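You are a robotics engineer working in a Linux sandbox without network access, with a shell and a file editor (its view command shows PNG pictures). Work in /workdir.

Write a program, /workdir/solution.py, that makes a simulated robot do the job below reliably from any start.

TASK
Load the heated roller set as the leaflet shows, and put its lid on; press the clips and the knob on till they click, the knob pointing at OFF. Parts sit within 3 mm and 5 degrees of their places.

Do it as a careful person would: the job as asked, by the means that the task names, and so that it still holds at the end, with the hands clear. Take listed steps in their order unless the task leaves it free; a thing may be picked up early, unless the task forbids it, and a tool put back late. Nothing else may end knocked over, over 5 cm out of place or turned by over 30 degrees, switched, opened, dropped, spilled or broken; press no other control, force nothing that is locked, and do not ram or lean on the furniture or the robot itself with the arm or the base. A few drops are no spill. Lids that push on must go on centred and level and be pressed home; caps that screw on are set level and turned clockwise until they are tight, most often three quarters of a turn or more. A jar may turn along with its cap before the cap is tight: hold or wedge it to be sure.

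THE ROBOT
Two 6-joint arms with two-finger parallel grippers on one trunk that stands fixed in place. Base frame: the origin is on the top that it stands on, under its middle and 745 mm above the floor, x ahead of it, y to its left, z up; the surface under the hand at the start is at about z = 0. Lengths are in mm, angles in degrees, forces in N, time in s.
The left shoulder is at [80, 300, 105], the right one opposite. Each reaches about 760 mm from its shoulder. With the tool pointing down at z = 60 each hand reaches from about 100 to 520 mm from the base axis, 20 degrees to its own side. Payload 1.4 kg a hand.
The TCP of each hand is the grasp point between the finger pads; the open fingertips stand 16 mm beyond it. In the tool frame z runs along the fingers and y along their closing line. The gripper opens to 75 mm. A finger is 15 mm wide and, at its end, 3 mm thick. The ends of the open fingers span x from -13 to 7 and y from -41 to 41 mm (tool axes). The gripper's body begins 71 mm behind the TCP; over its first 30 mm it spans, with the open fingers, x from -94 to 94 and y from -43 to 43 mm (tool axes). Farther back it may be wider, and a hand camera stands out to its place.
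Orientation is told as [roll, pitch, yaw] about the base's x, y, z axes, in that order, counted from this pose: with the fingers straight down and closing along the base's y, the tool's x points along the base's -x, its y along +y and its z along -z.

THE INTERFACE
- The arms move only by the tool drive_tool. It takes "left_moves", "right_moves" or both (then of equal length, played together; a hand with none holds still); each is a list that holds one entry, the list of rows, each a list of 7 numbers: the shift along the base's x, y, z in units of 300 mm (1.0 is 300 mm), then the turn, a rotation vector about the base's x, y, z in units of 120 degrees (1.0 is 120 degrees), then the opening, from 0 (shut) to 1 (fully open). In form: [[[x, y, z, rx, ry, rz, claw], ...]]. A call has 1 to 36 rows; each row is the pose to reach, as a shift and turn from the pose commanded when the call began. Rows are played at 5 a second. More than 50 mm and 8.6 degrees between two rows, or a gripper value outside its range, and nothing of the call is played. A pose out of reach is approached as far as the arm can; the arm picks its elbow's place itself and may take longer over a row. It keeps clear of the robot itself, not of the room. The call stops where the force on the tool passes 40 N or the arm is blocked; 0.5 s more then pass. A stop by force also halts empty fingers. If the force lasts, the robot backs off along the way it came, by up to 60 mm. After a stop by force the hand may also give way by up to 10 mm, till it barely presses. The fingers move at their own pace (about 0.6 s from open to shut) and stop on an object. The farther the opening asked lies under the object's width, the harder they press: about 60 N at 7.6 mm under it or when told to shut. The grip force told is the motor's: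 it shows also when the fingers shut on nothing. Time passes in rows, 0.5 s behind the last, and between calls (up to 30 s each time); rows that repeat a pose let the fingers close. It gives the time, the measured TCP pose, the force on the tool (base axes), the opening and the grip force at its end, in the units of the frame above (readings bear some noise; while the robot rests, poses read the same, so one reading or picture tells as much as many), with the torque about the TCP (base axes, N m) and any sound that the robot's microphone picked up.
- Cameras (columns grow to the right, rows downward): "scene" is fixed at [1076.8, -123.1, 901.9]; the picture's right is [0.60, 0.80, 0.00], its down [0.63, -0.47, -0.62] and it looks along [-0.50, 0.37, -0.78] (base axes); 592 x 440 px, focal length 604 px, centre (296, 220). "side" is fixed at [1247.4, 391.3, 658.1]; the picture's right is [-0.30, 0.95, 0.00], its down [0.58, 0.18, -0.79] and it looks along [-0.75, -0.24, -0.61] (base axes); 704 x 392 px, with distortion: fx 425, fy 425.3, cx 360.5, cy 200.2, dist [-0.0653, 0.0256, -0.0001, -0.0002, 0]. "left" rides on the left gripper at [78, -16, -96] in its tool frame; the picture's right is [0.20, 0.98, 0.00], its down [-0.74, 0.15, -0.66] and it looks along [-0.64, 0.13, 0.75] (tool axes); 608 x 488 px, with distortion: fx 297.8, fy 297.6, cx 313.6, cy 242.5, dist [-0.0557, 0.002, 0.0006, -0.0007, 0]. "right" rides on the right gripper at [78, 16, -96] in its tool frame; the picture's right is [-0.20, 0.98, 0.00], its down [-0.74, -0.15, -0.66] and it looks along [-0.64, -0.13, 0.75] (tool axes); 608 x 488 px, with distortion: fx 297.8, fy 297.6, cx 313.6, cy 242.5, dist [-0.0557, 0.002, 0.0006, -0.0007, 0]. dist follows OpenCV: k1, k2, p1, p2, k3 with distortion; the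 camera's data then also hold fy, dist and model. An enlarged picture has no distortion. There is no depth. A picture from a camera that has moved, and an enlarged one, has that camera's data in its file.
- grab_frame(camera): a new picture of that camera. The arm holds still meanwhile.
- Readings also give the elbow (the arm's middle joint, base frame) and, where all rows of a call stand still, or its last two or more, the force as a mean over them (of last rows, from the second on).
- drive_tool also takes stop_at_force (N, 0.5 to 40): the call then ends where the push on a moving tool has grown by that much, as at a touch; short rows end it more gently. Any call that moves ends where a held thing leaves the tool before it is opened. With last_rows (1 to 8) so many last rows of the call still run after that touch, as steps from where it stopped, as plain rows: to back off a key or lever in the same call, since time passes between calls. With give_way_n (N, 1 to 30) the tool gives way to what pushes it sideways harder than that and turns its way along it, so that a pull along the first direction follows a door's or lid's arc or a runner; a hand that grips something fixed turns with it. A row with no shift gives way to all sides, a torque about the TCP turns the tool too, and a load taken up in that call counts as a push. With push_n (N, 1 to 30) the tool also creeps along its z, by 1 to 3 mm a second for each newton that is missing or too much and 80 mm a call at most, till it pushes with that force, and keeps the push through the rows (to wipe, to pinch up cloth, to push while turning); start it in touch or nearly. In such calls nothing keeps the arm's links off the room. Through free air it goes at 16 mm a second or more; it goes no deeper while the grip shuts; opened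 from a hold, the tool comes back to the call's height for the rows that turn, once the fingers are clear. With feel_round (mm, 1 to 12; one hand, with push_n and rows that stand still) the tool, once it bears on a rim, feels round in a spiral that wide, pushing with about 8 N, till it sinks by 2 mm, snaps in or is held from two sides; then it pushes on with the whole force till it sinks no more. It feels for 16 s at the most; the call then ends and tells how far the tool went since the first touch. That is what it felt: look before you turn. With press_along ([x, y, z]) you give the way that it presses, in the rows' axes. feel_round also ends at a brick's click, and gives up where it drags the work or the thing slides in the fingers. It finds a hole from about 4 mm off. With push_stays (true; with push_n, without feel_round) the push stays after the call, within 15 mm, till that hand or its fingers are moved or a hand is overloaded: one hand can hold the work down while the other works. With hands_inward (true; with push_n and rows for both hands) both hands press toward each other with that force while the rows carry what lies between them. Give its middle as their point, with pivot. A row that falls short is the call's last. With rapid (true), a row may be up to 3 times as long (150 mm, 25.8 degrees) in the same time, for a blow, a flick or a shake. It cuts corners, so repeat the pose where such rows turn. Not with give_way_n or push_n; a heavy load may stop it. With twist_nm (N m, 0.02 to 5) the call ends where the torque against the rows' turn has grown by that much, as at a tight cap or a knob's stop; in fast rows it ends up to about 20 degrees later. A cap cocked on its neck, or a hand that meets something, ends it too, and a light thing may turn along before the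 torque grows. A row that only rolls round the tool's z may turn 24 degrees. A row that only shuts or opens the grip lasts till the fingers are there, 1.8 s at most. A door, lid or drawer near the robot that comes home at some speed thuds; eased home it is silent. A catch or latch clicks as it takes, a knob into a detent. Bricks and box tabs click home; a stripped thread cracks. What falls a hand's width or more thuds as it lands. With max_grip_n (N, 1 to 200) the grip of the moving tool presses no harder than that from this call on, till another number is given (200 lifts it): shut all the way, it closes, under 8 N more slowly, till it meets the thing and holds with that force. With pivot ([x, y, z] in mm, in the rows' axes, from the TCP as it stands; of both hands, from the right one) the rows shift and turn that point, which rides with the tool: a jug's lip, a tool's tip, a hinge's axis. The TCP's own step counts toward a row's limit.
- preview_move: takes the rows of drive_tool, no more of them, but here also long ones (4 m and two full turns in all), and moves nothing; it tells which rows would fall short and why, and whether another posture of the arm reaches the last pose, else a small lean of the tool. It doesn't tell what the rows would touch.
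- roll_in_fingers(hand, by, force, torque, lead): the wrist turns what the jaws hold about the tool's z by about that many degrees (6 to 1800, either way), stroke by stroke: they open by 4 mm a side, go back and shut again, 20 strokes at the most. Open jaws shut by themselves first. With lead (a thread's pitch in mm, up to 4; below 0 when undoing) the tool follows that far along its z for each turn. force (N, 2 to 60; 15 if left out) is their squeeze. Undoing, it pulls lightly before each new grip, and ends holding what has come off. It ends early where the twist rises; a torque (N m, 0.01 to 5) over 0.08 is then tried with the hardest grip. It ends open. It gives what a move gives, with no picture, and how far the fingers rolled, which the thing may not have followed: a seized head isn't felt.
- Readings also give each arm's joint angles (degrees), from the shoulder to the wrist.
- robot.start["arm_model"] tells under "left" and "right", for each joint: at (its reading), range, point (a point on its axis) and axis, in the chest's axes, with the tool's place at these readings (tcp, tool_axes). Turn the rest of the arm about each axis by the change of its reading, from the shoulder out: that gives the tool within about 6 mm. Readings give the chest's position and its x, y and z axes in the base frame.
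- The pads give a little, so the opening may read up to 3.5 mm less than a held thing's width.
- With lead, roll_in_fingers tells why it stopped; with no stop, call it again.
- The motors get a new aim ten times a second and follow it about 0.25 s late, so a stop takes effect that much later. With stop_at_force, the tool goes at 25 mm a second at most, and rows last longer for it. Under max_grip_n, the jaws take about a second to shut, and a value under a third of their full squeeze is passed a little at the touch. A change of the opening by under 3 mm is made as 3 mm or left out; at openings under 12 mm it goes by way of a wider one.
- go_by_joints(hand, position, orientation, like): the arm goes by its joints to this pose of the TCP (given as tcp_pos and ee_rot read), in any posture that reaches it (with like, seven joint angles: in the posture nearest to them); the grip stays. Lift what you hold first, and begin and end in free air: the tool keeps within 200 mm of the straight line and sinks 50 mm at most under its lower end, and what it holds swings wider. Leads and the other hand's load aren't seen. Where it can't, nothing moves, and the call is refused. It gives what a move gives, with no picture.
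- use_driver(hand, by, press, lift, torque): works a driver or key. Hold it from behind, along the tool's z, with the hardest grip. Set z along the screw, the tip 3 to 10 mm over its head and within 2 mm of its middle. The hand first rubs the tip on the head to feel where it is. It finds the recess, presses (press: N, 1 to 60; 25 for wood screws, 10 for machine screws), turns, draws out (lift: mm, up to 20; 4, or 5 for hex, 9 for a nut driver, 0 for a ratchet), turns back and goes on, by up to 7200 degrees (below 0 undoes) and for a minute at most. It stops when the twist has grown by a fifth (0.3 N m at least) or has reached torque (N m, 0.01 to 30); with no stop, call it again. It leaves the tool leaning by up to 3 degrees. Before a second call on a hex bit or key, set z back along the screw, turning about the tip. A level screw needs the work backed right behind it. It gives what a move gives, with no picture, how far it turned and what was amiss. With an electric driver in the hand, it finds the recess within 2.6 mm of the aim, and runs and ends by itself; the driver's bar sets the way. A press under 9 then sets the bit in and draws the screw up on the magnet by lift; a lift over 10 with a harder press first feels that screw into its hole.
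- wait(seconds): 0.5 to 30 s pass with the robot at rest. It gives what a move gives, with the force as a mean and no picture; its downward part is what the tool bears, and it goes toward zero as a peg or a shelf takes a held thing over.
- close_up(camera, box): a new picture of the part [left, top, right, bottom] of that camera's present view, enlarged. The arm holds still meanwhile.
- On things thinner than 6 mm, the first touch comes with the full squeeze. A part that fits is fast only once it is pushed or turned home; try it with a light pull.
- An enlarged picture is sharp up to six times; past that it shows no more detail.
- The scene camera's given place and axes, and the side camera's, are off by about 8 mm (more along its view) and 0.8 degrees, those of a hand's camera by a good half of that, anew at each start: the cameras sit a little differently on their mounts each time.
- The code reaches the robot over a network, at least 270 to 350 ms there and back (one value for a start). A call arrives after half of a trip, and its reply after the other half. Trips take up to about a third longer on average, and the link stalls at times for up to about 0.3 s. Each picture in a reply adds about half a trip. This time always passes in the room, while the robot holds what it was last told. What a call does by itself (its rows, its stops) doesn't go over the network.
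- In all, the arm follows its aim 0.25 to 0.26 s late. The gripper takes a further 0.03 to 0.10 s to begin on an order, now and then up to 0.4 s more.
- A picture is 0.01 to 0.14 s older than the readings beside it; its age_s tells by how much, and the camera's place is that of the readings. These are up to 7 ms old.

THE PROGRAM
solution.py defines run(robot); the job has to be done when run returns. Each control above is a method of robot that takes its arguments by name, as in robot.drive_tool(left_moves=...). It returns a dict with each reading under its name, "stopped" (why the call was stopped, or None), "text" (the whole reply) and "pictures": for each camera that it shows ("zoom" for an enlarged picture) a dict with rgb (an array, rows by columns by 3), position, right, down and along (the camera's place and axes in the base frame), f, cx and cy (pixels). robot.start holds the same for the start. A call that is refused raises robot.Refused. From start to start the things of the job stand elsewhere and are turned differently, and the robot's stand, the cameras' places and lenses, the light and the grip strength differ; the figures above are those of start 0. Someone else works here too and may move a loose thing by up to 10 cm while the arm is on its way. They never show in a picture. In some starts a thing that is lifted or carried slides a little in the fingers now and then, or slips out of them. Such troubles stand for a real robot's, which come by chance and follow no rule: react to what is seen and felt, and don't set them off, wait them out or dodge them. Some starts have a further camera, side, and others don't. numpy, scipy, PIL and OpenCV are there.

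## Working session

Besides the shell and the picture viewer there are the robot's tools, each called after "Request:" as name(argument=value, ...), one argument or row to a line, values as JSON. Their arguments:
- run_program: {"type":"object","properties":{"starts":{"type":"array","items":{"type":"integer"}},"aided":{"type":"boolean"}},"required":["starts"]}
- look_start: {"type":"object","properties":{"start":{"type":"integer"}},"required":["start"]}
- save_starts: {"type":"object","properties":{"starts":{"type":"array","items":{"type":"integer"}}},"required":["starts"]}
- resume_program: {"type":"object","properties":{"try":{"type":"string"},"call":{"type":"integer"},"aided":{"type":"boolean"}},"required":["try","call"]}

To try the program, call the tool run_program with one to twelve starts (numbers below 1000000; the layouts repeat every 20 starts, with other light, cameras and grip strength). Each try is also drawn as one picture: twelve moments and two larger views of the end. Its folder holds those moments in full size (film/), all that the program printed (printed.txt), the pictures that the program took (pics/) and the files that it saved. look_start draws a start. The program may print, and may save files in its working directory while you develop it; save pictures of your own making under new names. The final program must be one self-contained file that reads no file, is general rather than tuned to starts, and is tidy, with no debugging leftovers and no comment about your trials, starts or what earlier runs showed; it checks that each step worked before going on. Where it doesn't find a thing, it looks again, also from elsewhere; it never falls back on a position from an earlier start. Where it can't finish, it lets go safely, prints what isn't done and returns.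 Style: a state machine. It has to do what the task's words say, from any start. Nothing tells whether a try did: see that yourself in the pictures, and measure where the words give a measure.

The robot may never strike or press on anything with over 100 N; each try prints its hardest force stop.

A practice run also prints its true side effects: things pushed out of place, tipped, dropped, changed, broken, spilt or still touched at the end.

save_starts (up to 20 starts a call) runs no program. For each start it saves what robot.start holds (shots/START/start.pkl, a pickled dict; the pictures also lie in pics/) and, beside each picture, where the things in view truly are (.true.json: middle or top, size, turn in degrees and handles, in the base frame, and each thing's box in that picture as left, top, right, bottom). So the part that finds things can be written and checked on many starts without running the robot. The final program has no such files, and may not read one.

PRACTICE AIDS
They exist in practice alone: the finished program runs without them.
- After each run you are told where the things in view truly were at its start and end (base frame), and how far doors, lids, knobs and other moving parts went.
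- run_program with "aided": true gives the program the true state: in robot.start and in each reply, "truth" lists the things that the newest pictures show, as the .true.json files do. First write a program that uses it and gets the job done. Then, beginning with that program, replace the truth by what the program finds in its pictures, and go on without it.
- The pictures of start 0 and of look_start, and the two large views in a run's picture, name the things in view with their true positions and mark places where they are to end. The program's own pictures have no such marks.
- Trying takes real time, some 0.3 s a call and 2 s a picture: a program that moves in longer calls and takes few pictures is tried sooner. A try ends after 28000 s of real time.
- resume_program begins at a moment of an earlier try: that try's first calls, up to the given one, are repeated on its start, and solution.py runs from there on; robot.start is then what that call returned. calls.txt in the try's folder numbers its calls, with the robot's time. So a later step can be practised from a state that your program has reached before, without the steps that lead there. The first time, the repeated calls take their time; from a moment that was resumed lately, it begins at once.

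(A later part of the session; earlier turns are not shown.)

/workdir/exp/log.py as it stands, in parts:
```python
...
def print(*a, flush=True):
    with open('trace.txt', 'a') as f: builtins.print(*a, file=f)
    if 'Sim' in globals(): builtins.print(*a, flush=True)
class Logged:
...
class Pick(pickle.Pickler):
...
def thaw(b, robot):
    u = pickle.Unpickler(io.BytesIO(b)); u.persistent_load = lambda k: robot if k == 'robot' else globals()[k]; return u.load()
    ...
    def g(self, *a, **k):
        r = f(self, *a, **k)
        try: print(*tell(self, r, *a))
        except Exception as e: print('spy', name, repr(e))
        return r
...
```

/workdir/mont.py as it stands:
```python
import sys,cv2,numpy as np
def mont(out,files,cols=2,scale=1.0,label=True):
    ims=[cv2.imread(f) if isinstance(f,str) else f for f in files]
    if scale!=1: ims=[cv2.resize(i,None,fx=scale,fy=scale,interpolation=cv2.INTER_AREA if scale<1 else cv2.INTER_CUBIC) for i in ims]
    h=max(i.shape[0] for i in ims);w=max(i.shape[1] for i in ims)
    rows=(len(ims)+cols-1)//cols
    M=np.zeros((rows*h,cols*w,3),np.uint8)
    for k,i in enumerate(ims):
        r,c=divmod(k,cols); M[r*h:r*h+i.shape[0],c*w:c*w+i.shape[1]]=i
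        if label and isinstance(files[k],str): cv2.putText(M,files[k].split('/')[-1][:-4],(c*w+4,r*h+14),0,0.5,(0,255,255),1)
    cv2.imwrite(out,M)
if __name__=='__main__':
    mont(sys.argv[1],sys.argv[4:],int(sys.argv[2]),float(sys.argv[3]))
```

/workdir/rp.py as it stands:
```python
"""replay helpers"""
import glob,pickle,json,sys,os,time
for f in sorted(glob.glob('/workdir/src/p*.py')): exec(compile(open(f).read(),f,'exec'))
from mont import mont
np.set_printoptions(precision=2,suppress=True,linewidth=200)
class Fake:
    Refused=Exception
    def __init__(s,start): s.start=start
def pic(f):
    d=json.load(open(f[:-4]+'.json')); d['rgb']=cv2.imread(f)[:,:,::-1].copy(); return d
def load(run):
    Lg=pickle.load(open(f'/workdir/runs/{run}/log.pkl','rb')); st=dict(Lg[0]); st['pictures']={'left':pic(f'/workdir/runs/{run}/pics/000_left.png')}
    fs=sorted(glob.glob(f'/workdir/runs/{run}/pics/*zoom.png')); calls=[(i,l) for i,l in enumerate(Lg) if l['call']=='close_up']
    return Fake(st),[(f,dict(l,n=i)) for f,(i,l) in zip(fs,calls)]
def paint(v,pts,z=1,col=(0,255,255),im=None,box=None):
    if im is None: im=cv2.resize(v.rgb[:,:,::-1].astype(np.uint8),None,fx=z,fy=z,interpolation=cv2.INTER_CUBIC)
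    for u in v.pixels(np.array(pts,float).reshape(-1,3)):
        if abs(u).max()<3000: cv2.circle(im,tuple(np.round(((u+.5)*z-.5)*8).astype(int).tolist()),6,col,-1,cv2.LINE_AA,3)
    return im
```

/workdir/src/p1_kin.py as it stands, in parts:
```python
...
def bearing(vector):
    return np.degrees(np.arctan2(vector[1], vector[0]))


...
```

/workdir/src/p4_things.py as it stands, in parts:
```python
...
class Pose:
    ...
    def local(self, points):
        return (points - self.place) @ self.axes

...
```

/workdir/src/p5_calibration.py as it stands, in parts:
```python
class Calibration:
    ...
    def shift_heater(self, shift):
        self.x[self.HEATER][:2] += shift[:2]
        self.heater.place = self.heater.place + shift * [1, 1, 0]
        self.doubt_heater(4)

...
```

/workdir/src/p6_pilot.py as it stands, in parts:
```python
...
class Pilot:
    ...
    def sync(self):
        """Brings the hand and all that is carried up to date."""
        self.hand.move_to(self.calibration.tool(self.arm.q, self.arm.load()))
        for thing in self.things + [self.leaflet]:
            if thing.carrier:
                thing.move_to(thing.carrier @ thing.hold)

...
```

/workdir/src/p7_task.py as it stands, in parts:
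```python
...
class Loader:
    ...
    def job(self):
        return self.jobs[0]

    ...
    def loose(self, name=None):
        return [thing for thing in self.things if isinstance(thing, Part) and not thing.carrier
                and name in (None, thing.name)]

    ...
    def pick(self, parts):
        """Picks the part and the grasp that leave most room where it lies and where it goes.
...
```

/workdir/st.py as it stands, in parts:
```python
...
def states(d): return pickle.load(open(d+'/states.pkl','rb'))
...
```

View /workdir/runs/033_start112/film.png

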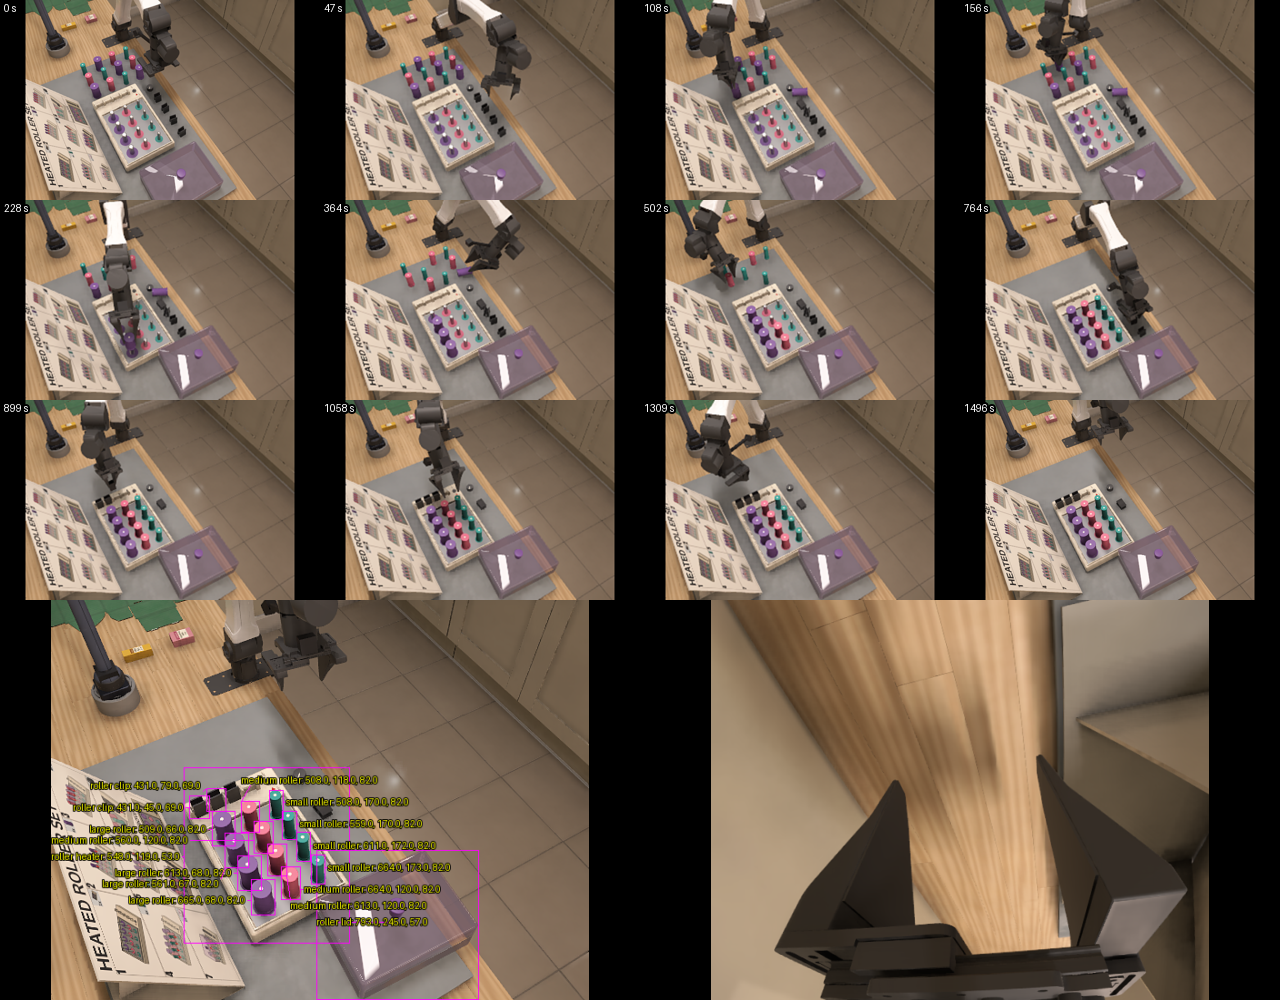

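View /workdir/runs/033_start104/film.png

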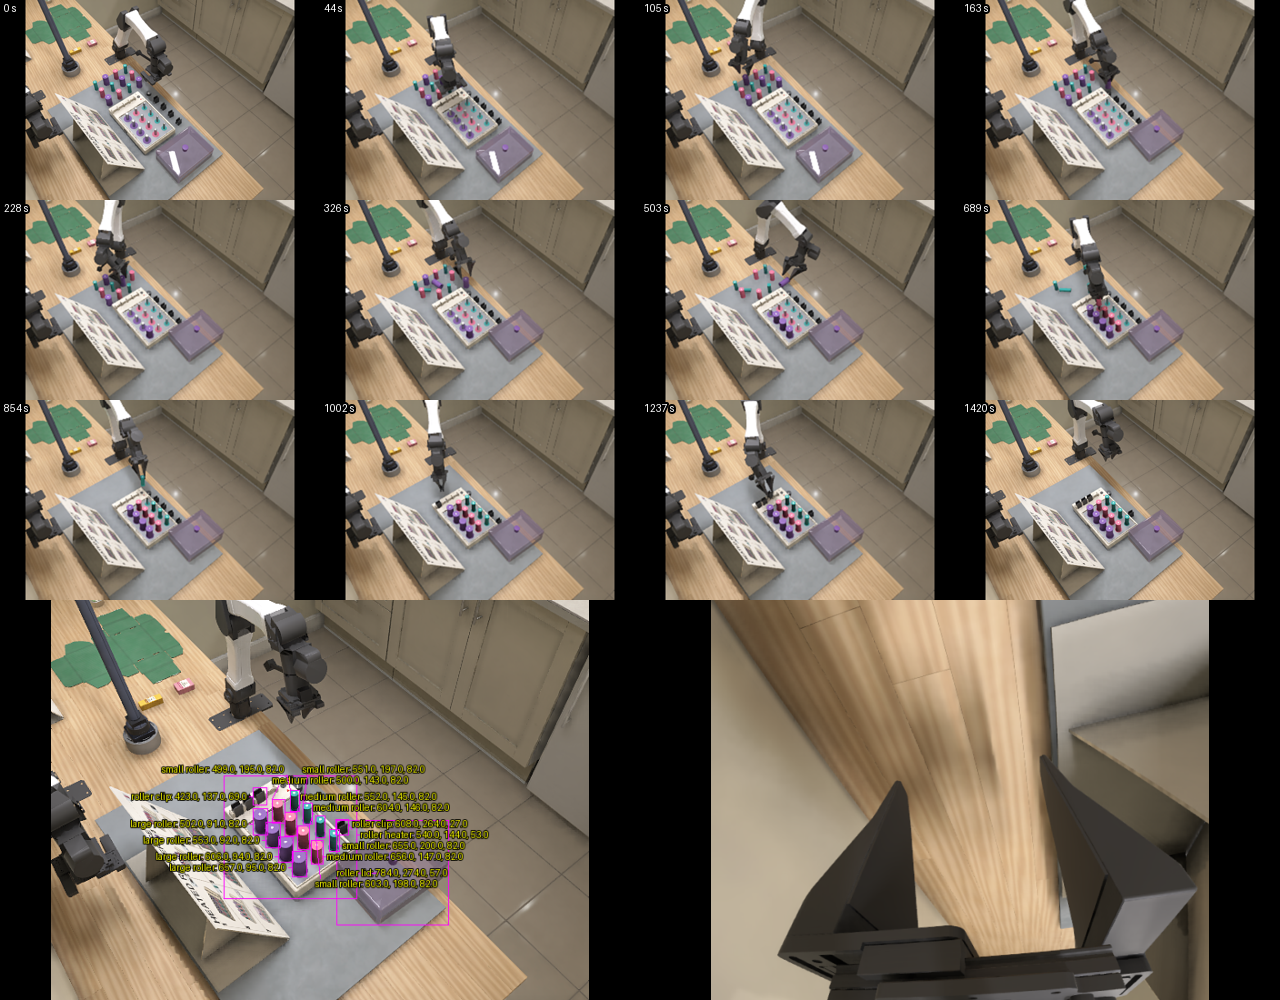

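```bash
cd /workdir && cat mk2.sh; wc -l sim.py; cat sim.py; cat st.py ed.py
```

```text
#!/bin/sh
# mk2.sh name start ENV... : one mock run in the background
n=$1; s=$2; shift; shift
env "$@" OMP_NUM_THREADS=1 OPENBLAS_NUM_THREADS=1 DRY=/tmp/dry$n timeout 550 python3 sim.py $s exp/log.py > /tmp/m_$n.txt 2>&1
139 sim.py
"""rough offline mock: python3 sim.py START [exp files]"""
from rp import *
COL=[(120,70,170),(235,100,140),(50,170,165)]
DRY=os.environ.get('DRY','/tmp/dry')
class Refused(Exception): pass
class Sim:
    Refused=Refused
    def __init__(s,n):
        s.start=pickle.load(open(f'/workdir/shots/{n}/start.pkl','rb')); s.rng=np.random.default_rng(n); s.t=0; s.pics=0; s.calls=0
        s.arm=Arm(s); s.kin=s.arm.kin; s.q=s.arm.q.copy(); s.aim=s.q.copy(); s.cmd=Pose(*s.kin.pose(s.q)); s.width=75.
        s.H=Heater(); s.C=Calibration(s.kin,s.start,s.H); sd=np.sqrt(np.diag(s.C.cov)); sd[24:30]=0; s.C.x=s.C.x+0.7*sd*s.rng.normal(size=36)
        T=[t for f in glob.glob(f'/workdir/shots/{n}/pics/*.true.json') for t in json.load(open(f))['things']]
        h=[t for t in T if 'heater' in t['name']][0]; s.C.x[33:]=[*h['centre'][:2],wrap(h['yaw']-180)]; s.H.move_to(Pose([*h['centre'][:2],0],turn(2,wrap(h['yaw']-180))))
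        s.parts=[]; s.H.place[0]+=float(os.environ.get('DX',0)); s.C.x[33]=s.H.place[0]
        def add(p,x,y,a=0): p.move_to(s.H@Pose([x,y,MAT],turn(2,a))); s.parts.append(p)
        for i in range(3):
            for j in range(4): add(Roller((i+j)%3),-205-66*i,-58+66*j)
        for i in range(4): add(Clip(),-60+60*i,145,(-5,6,-8,5)[i])
        add(Knob(),-125,145,-40)
        if 'Lid' in globals(): add(Lid(),275,40,90)
        if os.environ.get('FALL'):
            k,x,y,a=map(int,os.environ['FALL'].split(',')); s.parts[k].move_to(Pose([x,y,MAT],turn(2,a))@s.parts[k].on_its_side)
        if os.environ.get('HFALL'):
            k,x,y,a=map(int,os.environ['HFALL'].split(',')); s.parts[k].move_to(s.H@Pose([x,y,MAT],turn(2,a))@s.parts[k].on_its_side)
        if os.environ.get('CLIP'): s.parts[12].place=s.H.world([-72,118,MAT])
        s.hand=Hand(); s.held=None; s.fixed=False; s.push=0; s.sound=''; s.worst=99
    def true(s):
        s.load=s.kin.weight(s.q)-Arm.STIFFNESS*(s.aim-s.q); s.hand.move_to(s.C.tool(s.q,s.load))
        if s.held and s.fixed:
            d=(s.hand@s.held.hold).place-s.held.place; d[2]=0
            if isinstance(s.held,Roller):
                for t in [s.H]+[t for t in s.parts if t.place[2]>45]: t.place=t.place+d
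                s.C.x[33:35]+=d[:2]
        elif s.held: s.held.move_to(s.hand@s.held.hold)
    def step(s,aim,lag=True):
        s.aim,aim=aim,aim-s.push-(Arm.LAG_ROWS*(aim-s.aim) if lag else 0); g=Arm.FRICTION_PER_LOAD*abs(s.kin.weight(s.q)); q=np.clip(s.q,aim-Arm.FRICTION[0]-g,aim+Arm.FRICTION[1]+g)
        s.q=q+(abs(q-s.q)>.03)*np.minimum(Arm.SCATTER*.5,abs(q-s.q))*s.rng.normal(size=6); s.true()
        if isinstance(s.held,Roller):
            lid=s.parts[-1]; r=s.held; pts=r.world(np.vstack([circle(z*Z,r.radius,36,0)[:,:3] for z in np.arange(0,62,1.)]))
            moved=0*Z; now=r.place.copy(); way=(now-getattr(s,'last',now))*[1,1,0]; s.last=now
            for _ in range(60):
                l=lid.local(pts); d=distances(l,lid.solids[1:]); k=d.argmin()
                if d[k]>-.1: break
                n=-(lid.axes@(l[k]*[1,1,0])); n/=norm(n); w=way/(norm(way)+1e-9)
                ang=np.clip(wrap(bearing(w)-bearing(n)),-22,22); step=.4*turn(2,ang)@n; lid.place=lid.place+step; moved=moved+step
            if norm(moved): print('   SIM pushed lid',moved,'to',s.H.local(lid.place),'at roller z %.1f'%r.local(pts[k])[2])
            d=distances(lid.local(pts),lid.solids[:1]).min()
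            if d<0: print('   SIM touch roller on lid top',round(d,1))
        sp=s.hand.spheres(s.width); P=s.hand.world(sp[:,:3])
        for t in [s.H]+s.parts:
            if t is not s.held:
                d=(t.distances(P)-sp[:,3]).min()
                if d<-1 and d<s.worst-1: print('   SIM touch',getattr(t,'name','heater'),t.place,round(d,1),'call',s.calls); s.worst=d
    def rep(s):
        s.calls+=1; d={k:v for k,v in s.start.items() if k!='pictures'}; p,R=s.kin.pose(s.q); s.worst=99
        d.update({'left_tcp_pos':list(np.round(p,1)),'left_joint angles':list(np.round(np.insert(s.q,2,0),1)),'time':s.t,'text':'','heard':s.sound,'left_gripper_width':s.width,'stopped':None}); s.sound=''; return d
    def grip(s,w):
        if s.held and w>s.width+1:
            p=s.held; s.held=None; l=s.H.local(p.place); seats=np.vstack([Heater.POSTS.reshape(-1,3),Heater.SLOTS,Heater.SPINDLE,[38,0,51]]); k=norm((seats-l)[:,:2]).argmin()
            print('   SIM released',p.name,'off',l-seats[k],'tilt %.1f'%np.degrees(np.arccos(p.axes[2,2])),'yaw %.1f'%bearing(s.H.axes.T@p.axes[:,0]),'t %.0f'%s.t)
            if isinstance(p,Lid) and l[2]<70 and norm((seats[-1]-l)[:2])<20: p.move_to(s.H@Pose([*l[:2],51.2 if abs(seats[-1]-l)[:2].max()<3.2 else 57.5],s.H.axes.T@turn(2,bearing(p.axes[:,0]))))
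            elif abs(p.axes[2,2])<.5: p.move_to(Pose(p.middle*[1,1,0]+MAT*Z,turn(2,bearing(p.axes[:,2])))@p.on_its_side)
            elif norm((seats[k]-l)[:2])<4 and not isinstance(p,Lid): p.move_to(s.H@Pose(seats[k]))
            else: p.move_to(Pose(p.place*[1,1,0]+((113.2 if l[2]>104 else 96) if isinstance(p,Lid) and l[2]>80 else MAT)*Z,turn(2,bearing(p.axes[:,0]))))
        if not s.held and w<s.width:
            for p in s.parts:
                if p.distances(s.hand.world([[0,0,k] for k in (0,5,10,15)])).min()<0 and w<s.wid(p):
                    s.held=p; s.fixed=p.place[2]>45 and not isinstance(p,Lid); p.attach(s.hand); y=p.hold.world([0,0,31 if s.wid(p)==62 else p.GRASP[2]])[1]; p.hold.place[1]-=y; print('   SIM grasp',p.name,s.H.local(p.place),'side %.1f'%y,'lean %.0f'%np.degrees(np.arccos(-s.hand.axes[2,2])),'heading %.0f'%bearing(s.hand.axes[:,2]))
        s.width=max(w,s.wid(s.held)-1.5 if s.held else 0)
    def wid(s,p): return 62 if isinstance(p,Roller) and abs(p.axes[:,2]@s.hand.axes[:,1])>.8 else p.width
    def drive_tool(s,left_moves,**k):
        r=np.array(left_moves[0]); assert 1<=len(r)<=36; pr=np.zeros(7); c0=s.cmd
        for w in r:
            assert norm(w[:3]-pr[:3])*300<=50 and norm(spin_of(spin(w[3:6]*120)@spin(pr[3:6]*120).T))<=8.6 and 0<=w[6]<=1; pr=w
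            s.cmd=Pose(c0.place+w[:3]*300,spin(w[3:6]*120)@c0.axes); s.grip(w[6]*75); s.step(s.kin.solve(s.cmd.place,s.cmd.axes)[0])
        s.t+=len(r)*.2+.85; return s.rep()
    def go_by_joints(s,hand,position,orientation,**k):
        s.cmd=Pose(position,Rotation.from_euler('xyz',orientation,degrees=True).as_matrix()@turn(1,180)); s.step(s.kin.solve(s.cmd.place,s.cmd.axes)[0],False); s.t+=1.5; return s.rep()
    def grab_frame(s,camera): return s.rep()
    def wait(s,seconds): s.t+=seconds; return s.rep()
    def close_up(s,camera,box):
        s.true(); s.pics+=1; s.t+=.5; K=2
        F,CX,CY=(262.7,313.9,242.3) if box[2]-box[0]>600 else (lambda z:(297.8*z,(313.6-box[0])*z,(242.5-box[1])*z))(608/(box[2]-box[0]))
        v=View(dict(rgb=np.zeros((486*K,608*K,3)),f=F*K,cx=CX*K,cy=CY*K),s.q,s.load,s.width); s.C.place_view(v); im=np.full((486*K,608*K,3),(130,133,140),np.uint8)
        def hull(P,c):
            P=np.array(P,float).reshape(-1,3); z=(P-v.place)@v.axes[:,2]
            if z.max()<12: return
            if z.min()<10:
                a,b=P[z>=10],P[z<10]; za,zb=z[z>=10],z[z<10]; P=np.vstack([a,(a[:,None]+(b-a[:,None])*((za[:,None]-10)/(za[:,None]-zb))[...,None]).reshape(-1,3)])
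            cv2.fillConvexPoly(im,cv2.convexHull(np.int32(np.round(v.pixels(P)*4))),tuple(int(x) for x in c),shift=2)
        def cyl(t,c,r,z0,z1,col): hull(t.world(np.vstack([circle(np.array([c[0],c[1],z]),r,40,0)[:,:3] for z in (z0,z1)])),col)
        def bx(t,x,y,z,col): hull(t.world(np.array(list(product(x,y,z)))),col)
        bx(s.H,(-155,155),(-95,95),(9,51),(225,220,205)); bx(s.H,(-70,146),(-83,83),(51,51),(160,162,170)); cyl(s.H,Heater.SPINDLE,8.3,51.4,51.4,(90,90,95)); items=[]
        for size in range(3):
            for p in Heater.POSTS[size]:
                cyl(s.H,p,Heater.RING_RADII[size],51.2,51.2,COL[size])
                if not any(norm(t.place-s.H.world(p))<1 for t in s.parts): items.append((s.H.world(p),lambda p=p,size=size:cyl(s.H,p,Heater.POST_RADII[size],51,95,(190,185,180))))
        def draw(t):
            if isinstance(t,Roller):
                c=np.array(COL[t.colour]); cyl(t,(0,0),t.radius,0,4,c*.7); cyl(t,(0,0),t.radius-1.2,4,58,c*.7); cyl(t,(0,0),t.radius,58,62,c*.7)
                if t.local(v.place)[2]<0: cyl(t,(0,0),t.radius,0,0,c*.8); cyl(t,(0,0),t.radius*.55,0,0,c*.4)
                if t.local(v.place)[2]>62: cyl(t,(0,0),t.radius,62,62,c); cyl(t,(0,0),3,62,62,(250,250,250))
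            elif isinstance(t,Clip):
                for k in (-1,1):
                    for pc in ([(5,0),(10.4,0),(10.4,9),(8.5,17),(3.2,17),(3.2,4)],[(8.5,17),(8.25,36),(6,36),(2,22.4),(2,17.5)],[(-2,17.5),(2,17.5),(2,22.4),(-2,22.4)]): hull(t.world([[x*k,y,z] for x,z in pc for y in (-12,12)]),(30,30,32))
            elif isinstance(t,Knob): cyl(t,(0,0),13.2,0,16.8,(60,60,62)); bx(t,(1.3,13),(-1.3,1.3),(16.8,16.8),(230,230,230))
            else:
                old=im.copy(); hull(t.world(t.BODY_SHAPE),(150,110,190)); im[:]=cv2.addWeighted(old,.6,im,.4,0); cyl(t,(0,0),10.4,72,90,(90,50,130)); hull(t.world(t.HEAD_SHAPE),(110,65,160))
        items+=[(t.place,lambda t=t:draw(t)) for t in s.parts]
        for _,f in sorted(items,key=lambda i:-norm((i[0]-v.place)[:2])): f()
        for o in s.hand.outlines(s.width): hull(o,(45,43,42))
        im=cv2.resize(im,(608,486),interpolation=cv2.INTER_AREA); im=np.clip(im+s.rng.normal(0,2,im.shape),0,255).astype(np.uint8); cv2.imwrite(DRY+'/%03d.png'%s.pics,im[:,:,::-1])
        p,R=s.kin.pose(s.q); A=R@s.C.mount_axes; s.calls+=1
        return dict(stopped=None,text='',pictures=dict(zoom=dict(rgb=im,f=F,cx=CX,cy=CY,position=list(p+R@s.C.mount_place),right=A[:,0],down=A[:,1],along=A[:,2])))
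_follow=Arm.follow
def follow(self,path,push=0*Z,learn=False):
    s=getattr(self.robot,'r',self.robot)
    if push[2]<-20: s.sound='snap'
    keep=self.payload; self.payload=0; r=_follow(self,path,0*Z,learn); self.payload=keep; return r
Arm.follow=follow
if __name__=='__main__':
    os.makedirs(DRY,exist_ok=True); sim=Sim(int(sys.argv[1]))
    for f in sys.argv[2:]: exec(compile(open(f).read(),f,'exec'))
    _look2=Pilot.look
    def look2(self):
        v=_look2(self); a=[t for t in self.things if isinstance(t,Lid)]
        if a and os.environ.get('SKIP'): print('      lid error before look (heater frame)',self.heater.local(a[0].place)-sim.H.local(sim.parts[-1].place))
        return v
    Pilot.look=look2
    if os.environ.get('SKIP'):
        n=int(os.environ['SKIP']); _init=Loader.calibrate
        def init(self):
            _init(self); done=self.jobs[:n]; del self.jobs[:n]
            for j in done:
                p=j.make(); p.move_to(self.heater@j.seat); p.attach(self.heater); self.things.append(p)
                t=[t for t in sim.parts if t.name==j.name and t.place[2]<20][0]; t.move_to(sim.H@j.seat)
            return self.search
        Loader.calibrate=init
    os.chdir(DRY); t0=time.process_time(); run(sim); print('sim time %.0f pics %d calls %d cpu %.0f'%(sim.t,sim.pics,sim.calls,time.process_time()-t0))
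"""load a pickled Loader: st(path, state, k=-1)"""
from rv import *
exec(open('/workdir/exp/log.py').read().split("QUIET =")[0])
def states(d): return pickle.load(open(d+'/states.pkl','rb'))
def st(d,state,k=-1):
    S=states(d); key=[x for x in S if x[1]==state][k]; R=Logged(Fake(pickle.load(open('/workdir/shots/15/start.pkl','rb')))); return thaw(S[key],R)
del print
def sub(f,a,b,n=1):
    f=f if '/' in f or '.' in f else __import__('glob').glob(f'/workdir/src/{f}_*.py')[0]
    s=open(f).read(); assert s.count(a)>=1,(f,a); assert n==0 or s.count(a)==1,('many',a); s=s.replace(a,b); open(f,'w').write(s)
def between(f,a,b,new):
    f=f if '/' in f or '.' in f else __import__('glob').glob(f'/workdir/src/{f}_*.py')[0]
    s=open(f).read(); i=s.index(a); j=s.index(b,i+1) if b else len(s); open(f,'w').write(s[:i]+new+s[j:])
```

```bash
cd /workdir && cat rv.py | head -20; ls shots/15/pics runs/014_start14 runs/014_start14/pics v 2>/dev/null | head -70 | tr '\n' ' '; cat > k34.py <<'EOF'
from st import *
np.set_printoptions(precision=1,suppress=True,linewidth=200,sign=' ')
# grasps of each clip when the heater stands nearer to the clips
S=states('runs/032_start84'); keys=[k for k in S if k[1]=='choose']
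def load():
    for k in keys:
        ld=thaw(S[k],Logged(Fake(pickle.load(open('/workdir/shots/15/start.pkl','rb')))))
        if ld.job.name=='clip': return ld
for dx,dy in ((0,0),(-13,15),(-13,21),(-13,27),(0,30),(13,27),(0,34)):
    ld=load(); ld.pilot.calibration.shift_heater(np.array([dx,dy,0.])); ld.pilot.sync(); out=[]
    clips=sorted(ld.loose('clip'),key=lambda c:c.place[0])
    for c in clips:
        ok=ld.pick([c]); g=ld.grasp_pose
        out.append('%s %s'%(ld.heater.local(c.place)[:2],'gap%d lean%.0f head%.0f z%.0f'%(ld.gap,np.degrees(np.arccos(-g.axes[2,2])),bearing(g.axes[:,2]),g.place[2]) if ok else '--'))
        if ok: ld.things.remove(c)
    print(dx,dy,' | '.join(out))
EOF
timeout 500 python3 k34.py
```

```text
"""rebuild the views of a logged run: rv(run) -> {call: View (with .things, .truth)}"""
from ms import *
def rv(run,only=None):
    Lg=pickle.load(open(f'/workdir/runs/{run}/log.pkl','rb')); st=dict(Lg[0]); f0=f'/workdir/runs/{run}/pics/000_left.png'
    st['pictures']={'left':pic(f0 if os.path.exists(f0) else '/workdir/shots/15/pics/000_left.png')}
    fs=sorted(glob.glob(f'/workdir/runs/{run}/pics/*zoom.png')); calls=[(i,l) for i,l in enumerate(Lg) if l['call']=='close_up']; out={}; kin=Kinematics(st)
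    for f,(i,l) in zip(fs,calls):
        if 'x' not in l or (only is not None and i not in only): continue
        v=View(pic(f),l['q'],l['load'],l['width']); H=Heater(); C=Calibration(kin,st,H); C.x=l['x'].copy(); C.cov=l['cov'].astype(float); C.place_view(v); hand=Hand(); hand.move_to(v.tool); v.mask(hand.outlines(v.width))
        v.f=f; v.C=C; v.H=H; v.hand=hand; v.things=[]; v.truth=l.get('truth')
        for n,c,p,a,car in l['things']:
            if n=='Heater': v.things.append(H); continue
            t=globals()[n](c) if 'Roller' in n else globals()[n](); t.move_to(Pose(p,a)); t.car=car; v.things.append(t); t.attach({'Heater':H,'Hand':hand}.get(car))
        out[i]=v
    return out
def show(v,z=1,gain=1.2,things=None,crop=None):
    im=wire(v,[],z,gain); m=cv2.resize(v.free,None,fx=z,fy=z,interpolation=cv2.INTER_NEAREST); cs,_=cv2.findContours(m.astype(np.uint8),cv2.RETR_LIST,cv2.CHAIN_APPROX_SIMPLE); cv2.drawContours(im,cs,-1,(0,160,0),1)
    for t in things or v.things:
        e=t.seen_edges(v,v.things)
        if len(e): paint(v,e[:,:3],z,(0,255,255),im)
runs/014_start14: calls.txt film.png log.pkl printed.txt rec.pkl solution.py  shots/15/pics: 000_left.json 000_left.png 000_left.true.json 000_right.json 000_right.png 000_right.true.json 000_scene.json 000_scene.png 000_scene.true.json 000_side.json 000_side.png 000_side.true.json  v: a.png b.png m1.png m2.png sc0.png sc1.png sc2.png sc3.png sc4.png 0 0 [-56.8 144.9] gap16 lean16 head0 z33 | [   0.1  146. ] gap16 lean16 head0 z33 | [  58.7  146.2] gap16 lean28 head180 z33 | [ 122.8  145.2] gap16 lean40 head0 z33
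-13 15 [-44.5 129.3] gap16 lean16 head0 z33 | [  12.4  130.4] gap16 lean16 head0 z33 | [  71.   130.6] gap16 lean28 head180 z33 | [ 135.1  129.6] gap16 lean40 head-11 z33
-13 21 [-44.8 123.3] gap16 lean40 head-11 z33 | [  12.1  124.4] gap16 lean16 head0 z33 | [  70.8  124.6] gap16 lean28 head180 z33 | [ 134.8  123.6] gap16 lean40 head-22 z33
-13 27 [-45.1 117.3] gap16 lean24 head-90 z33 | [  11.8  118.4] -- | [  70.5  118.6] -- | [ 134.5  117.6] --
0 30 [-58.2 114.9] gap16 lean28 head-90 z33 | [ -1.3 116. ] -- | [  57.4  116.2] -- | [ 121.4  115.2] --
13 27 [-71.1 118.5] gap16 lean24 head-90 z33 | [-14.1 119.6] gap8 lean32 head-11 z33 | [  44.5  119.8] gap8 lean40 head180 z33 | [ 108.5  118.8] --
0 34 [-58.4 110.9] gap16 lean28 head-90 z33 | [ -1.5 112. ] -- | [  57.2  112.2] -- | [ 121.2  111.2] --
```

```bash
cd /workdir && python3 - <<'EOF'
import cv2
from mont import mont
a=cv2.imread('shots/15/pics/000_left.png'); b=cv2.imread('shots/15/pics/000_side.png'); print(a.shape,b.shape)
mont('/tmp/a.png',[cv2.resize(a,None,fx=1.5,fy=1.5),cv2.resize(b[120:330,250:480],None,fx=3.4,fy=3.4,interpolation=cv2.INTER_CUBIC)],2,1)
EOF
```

```text
(488, 608, 3) (392, 704, 3)
```

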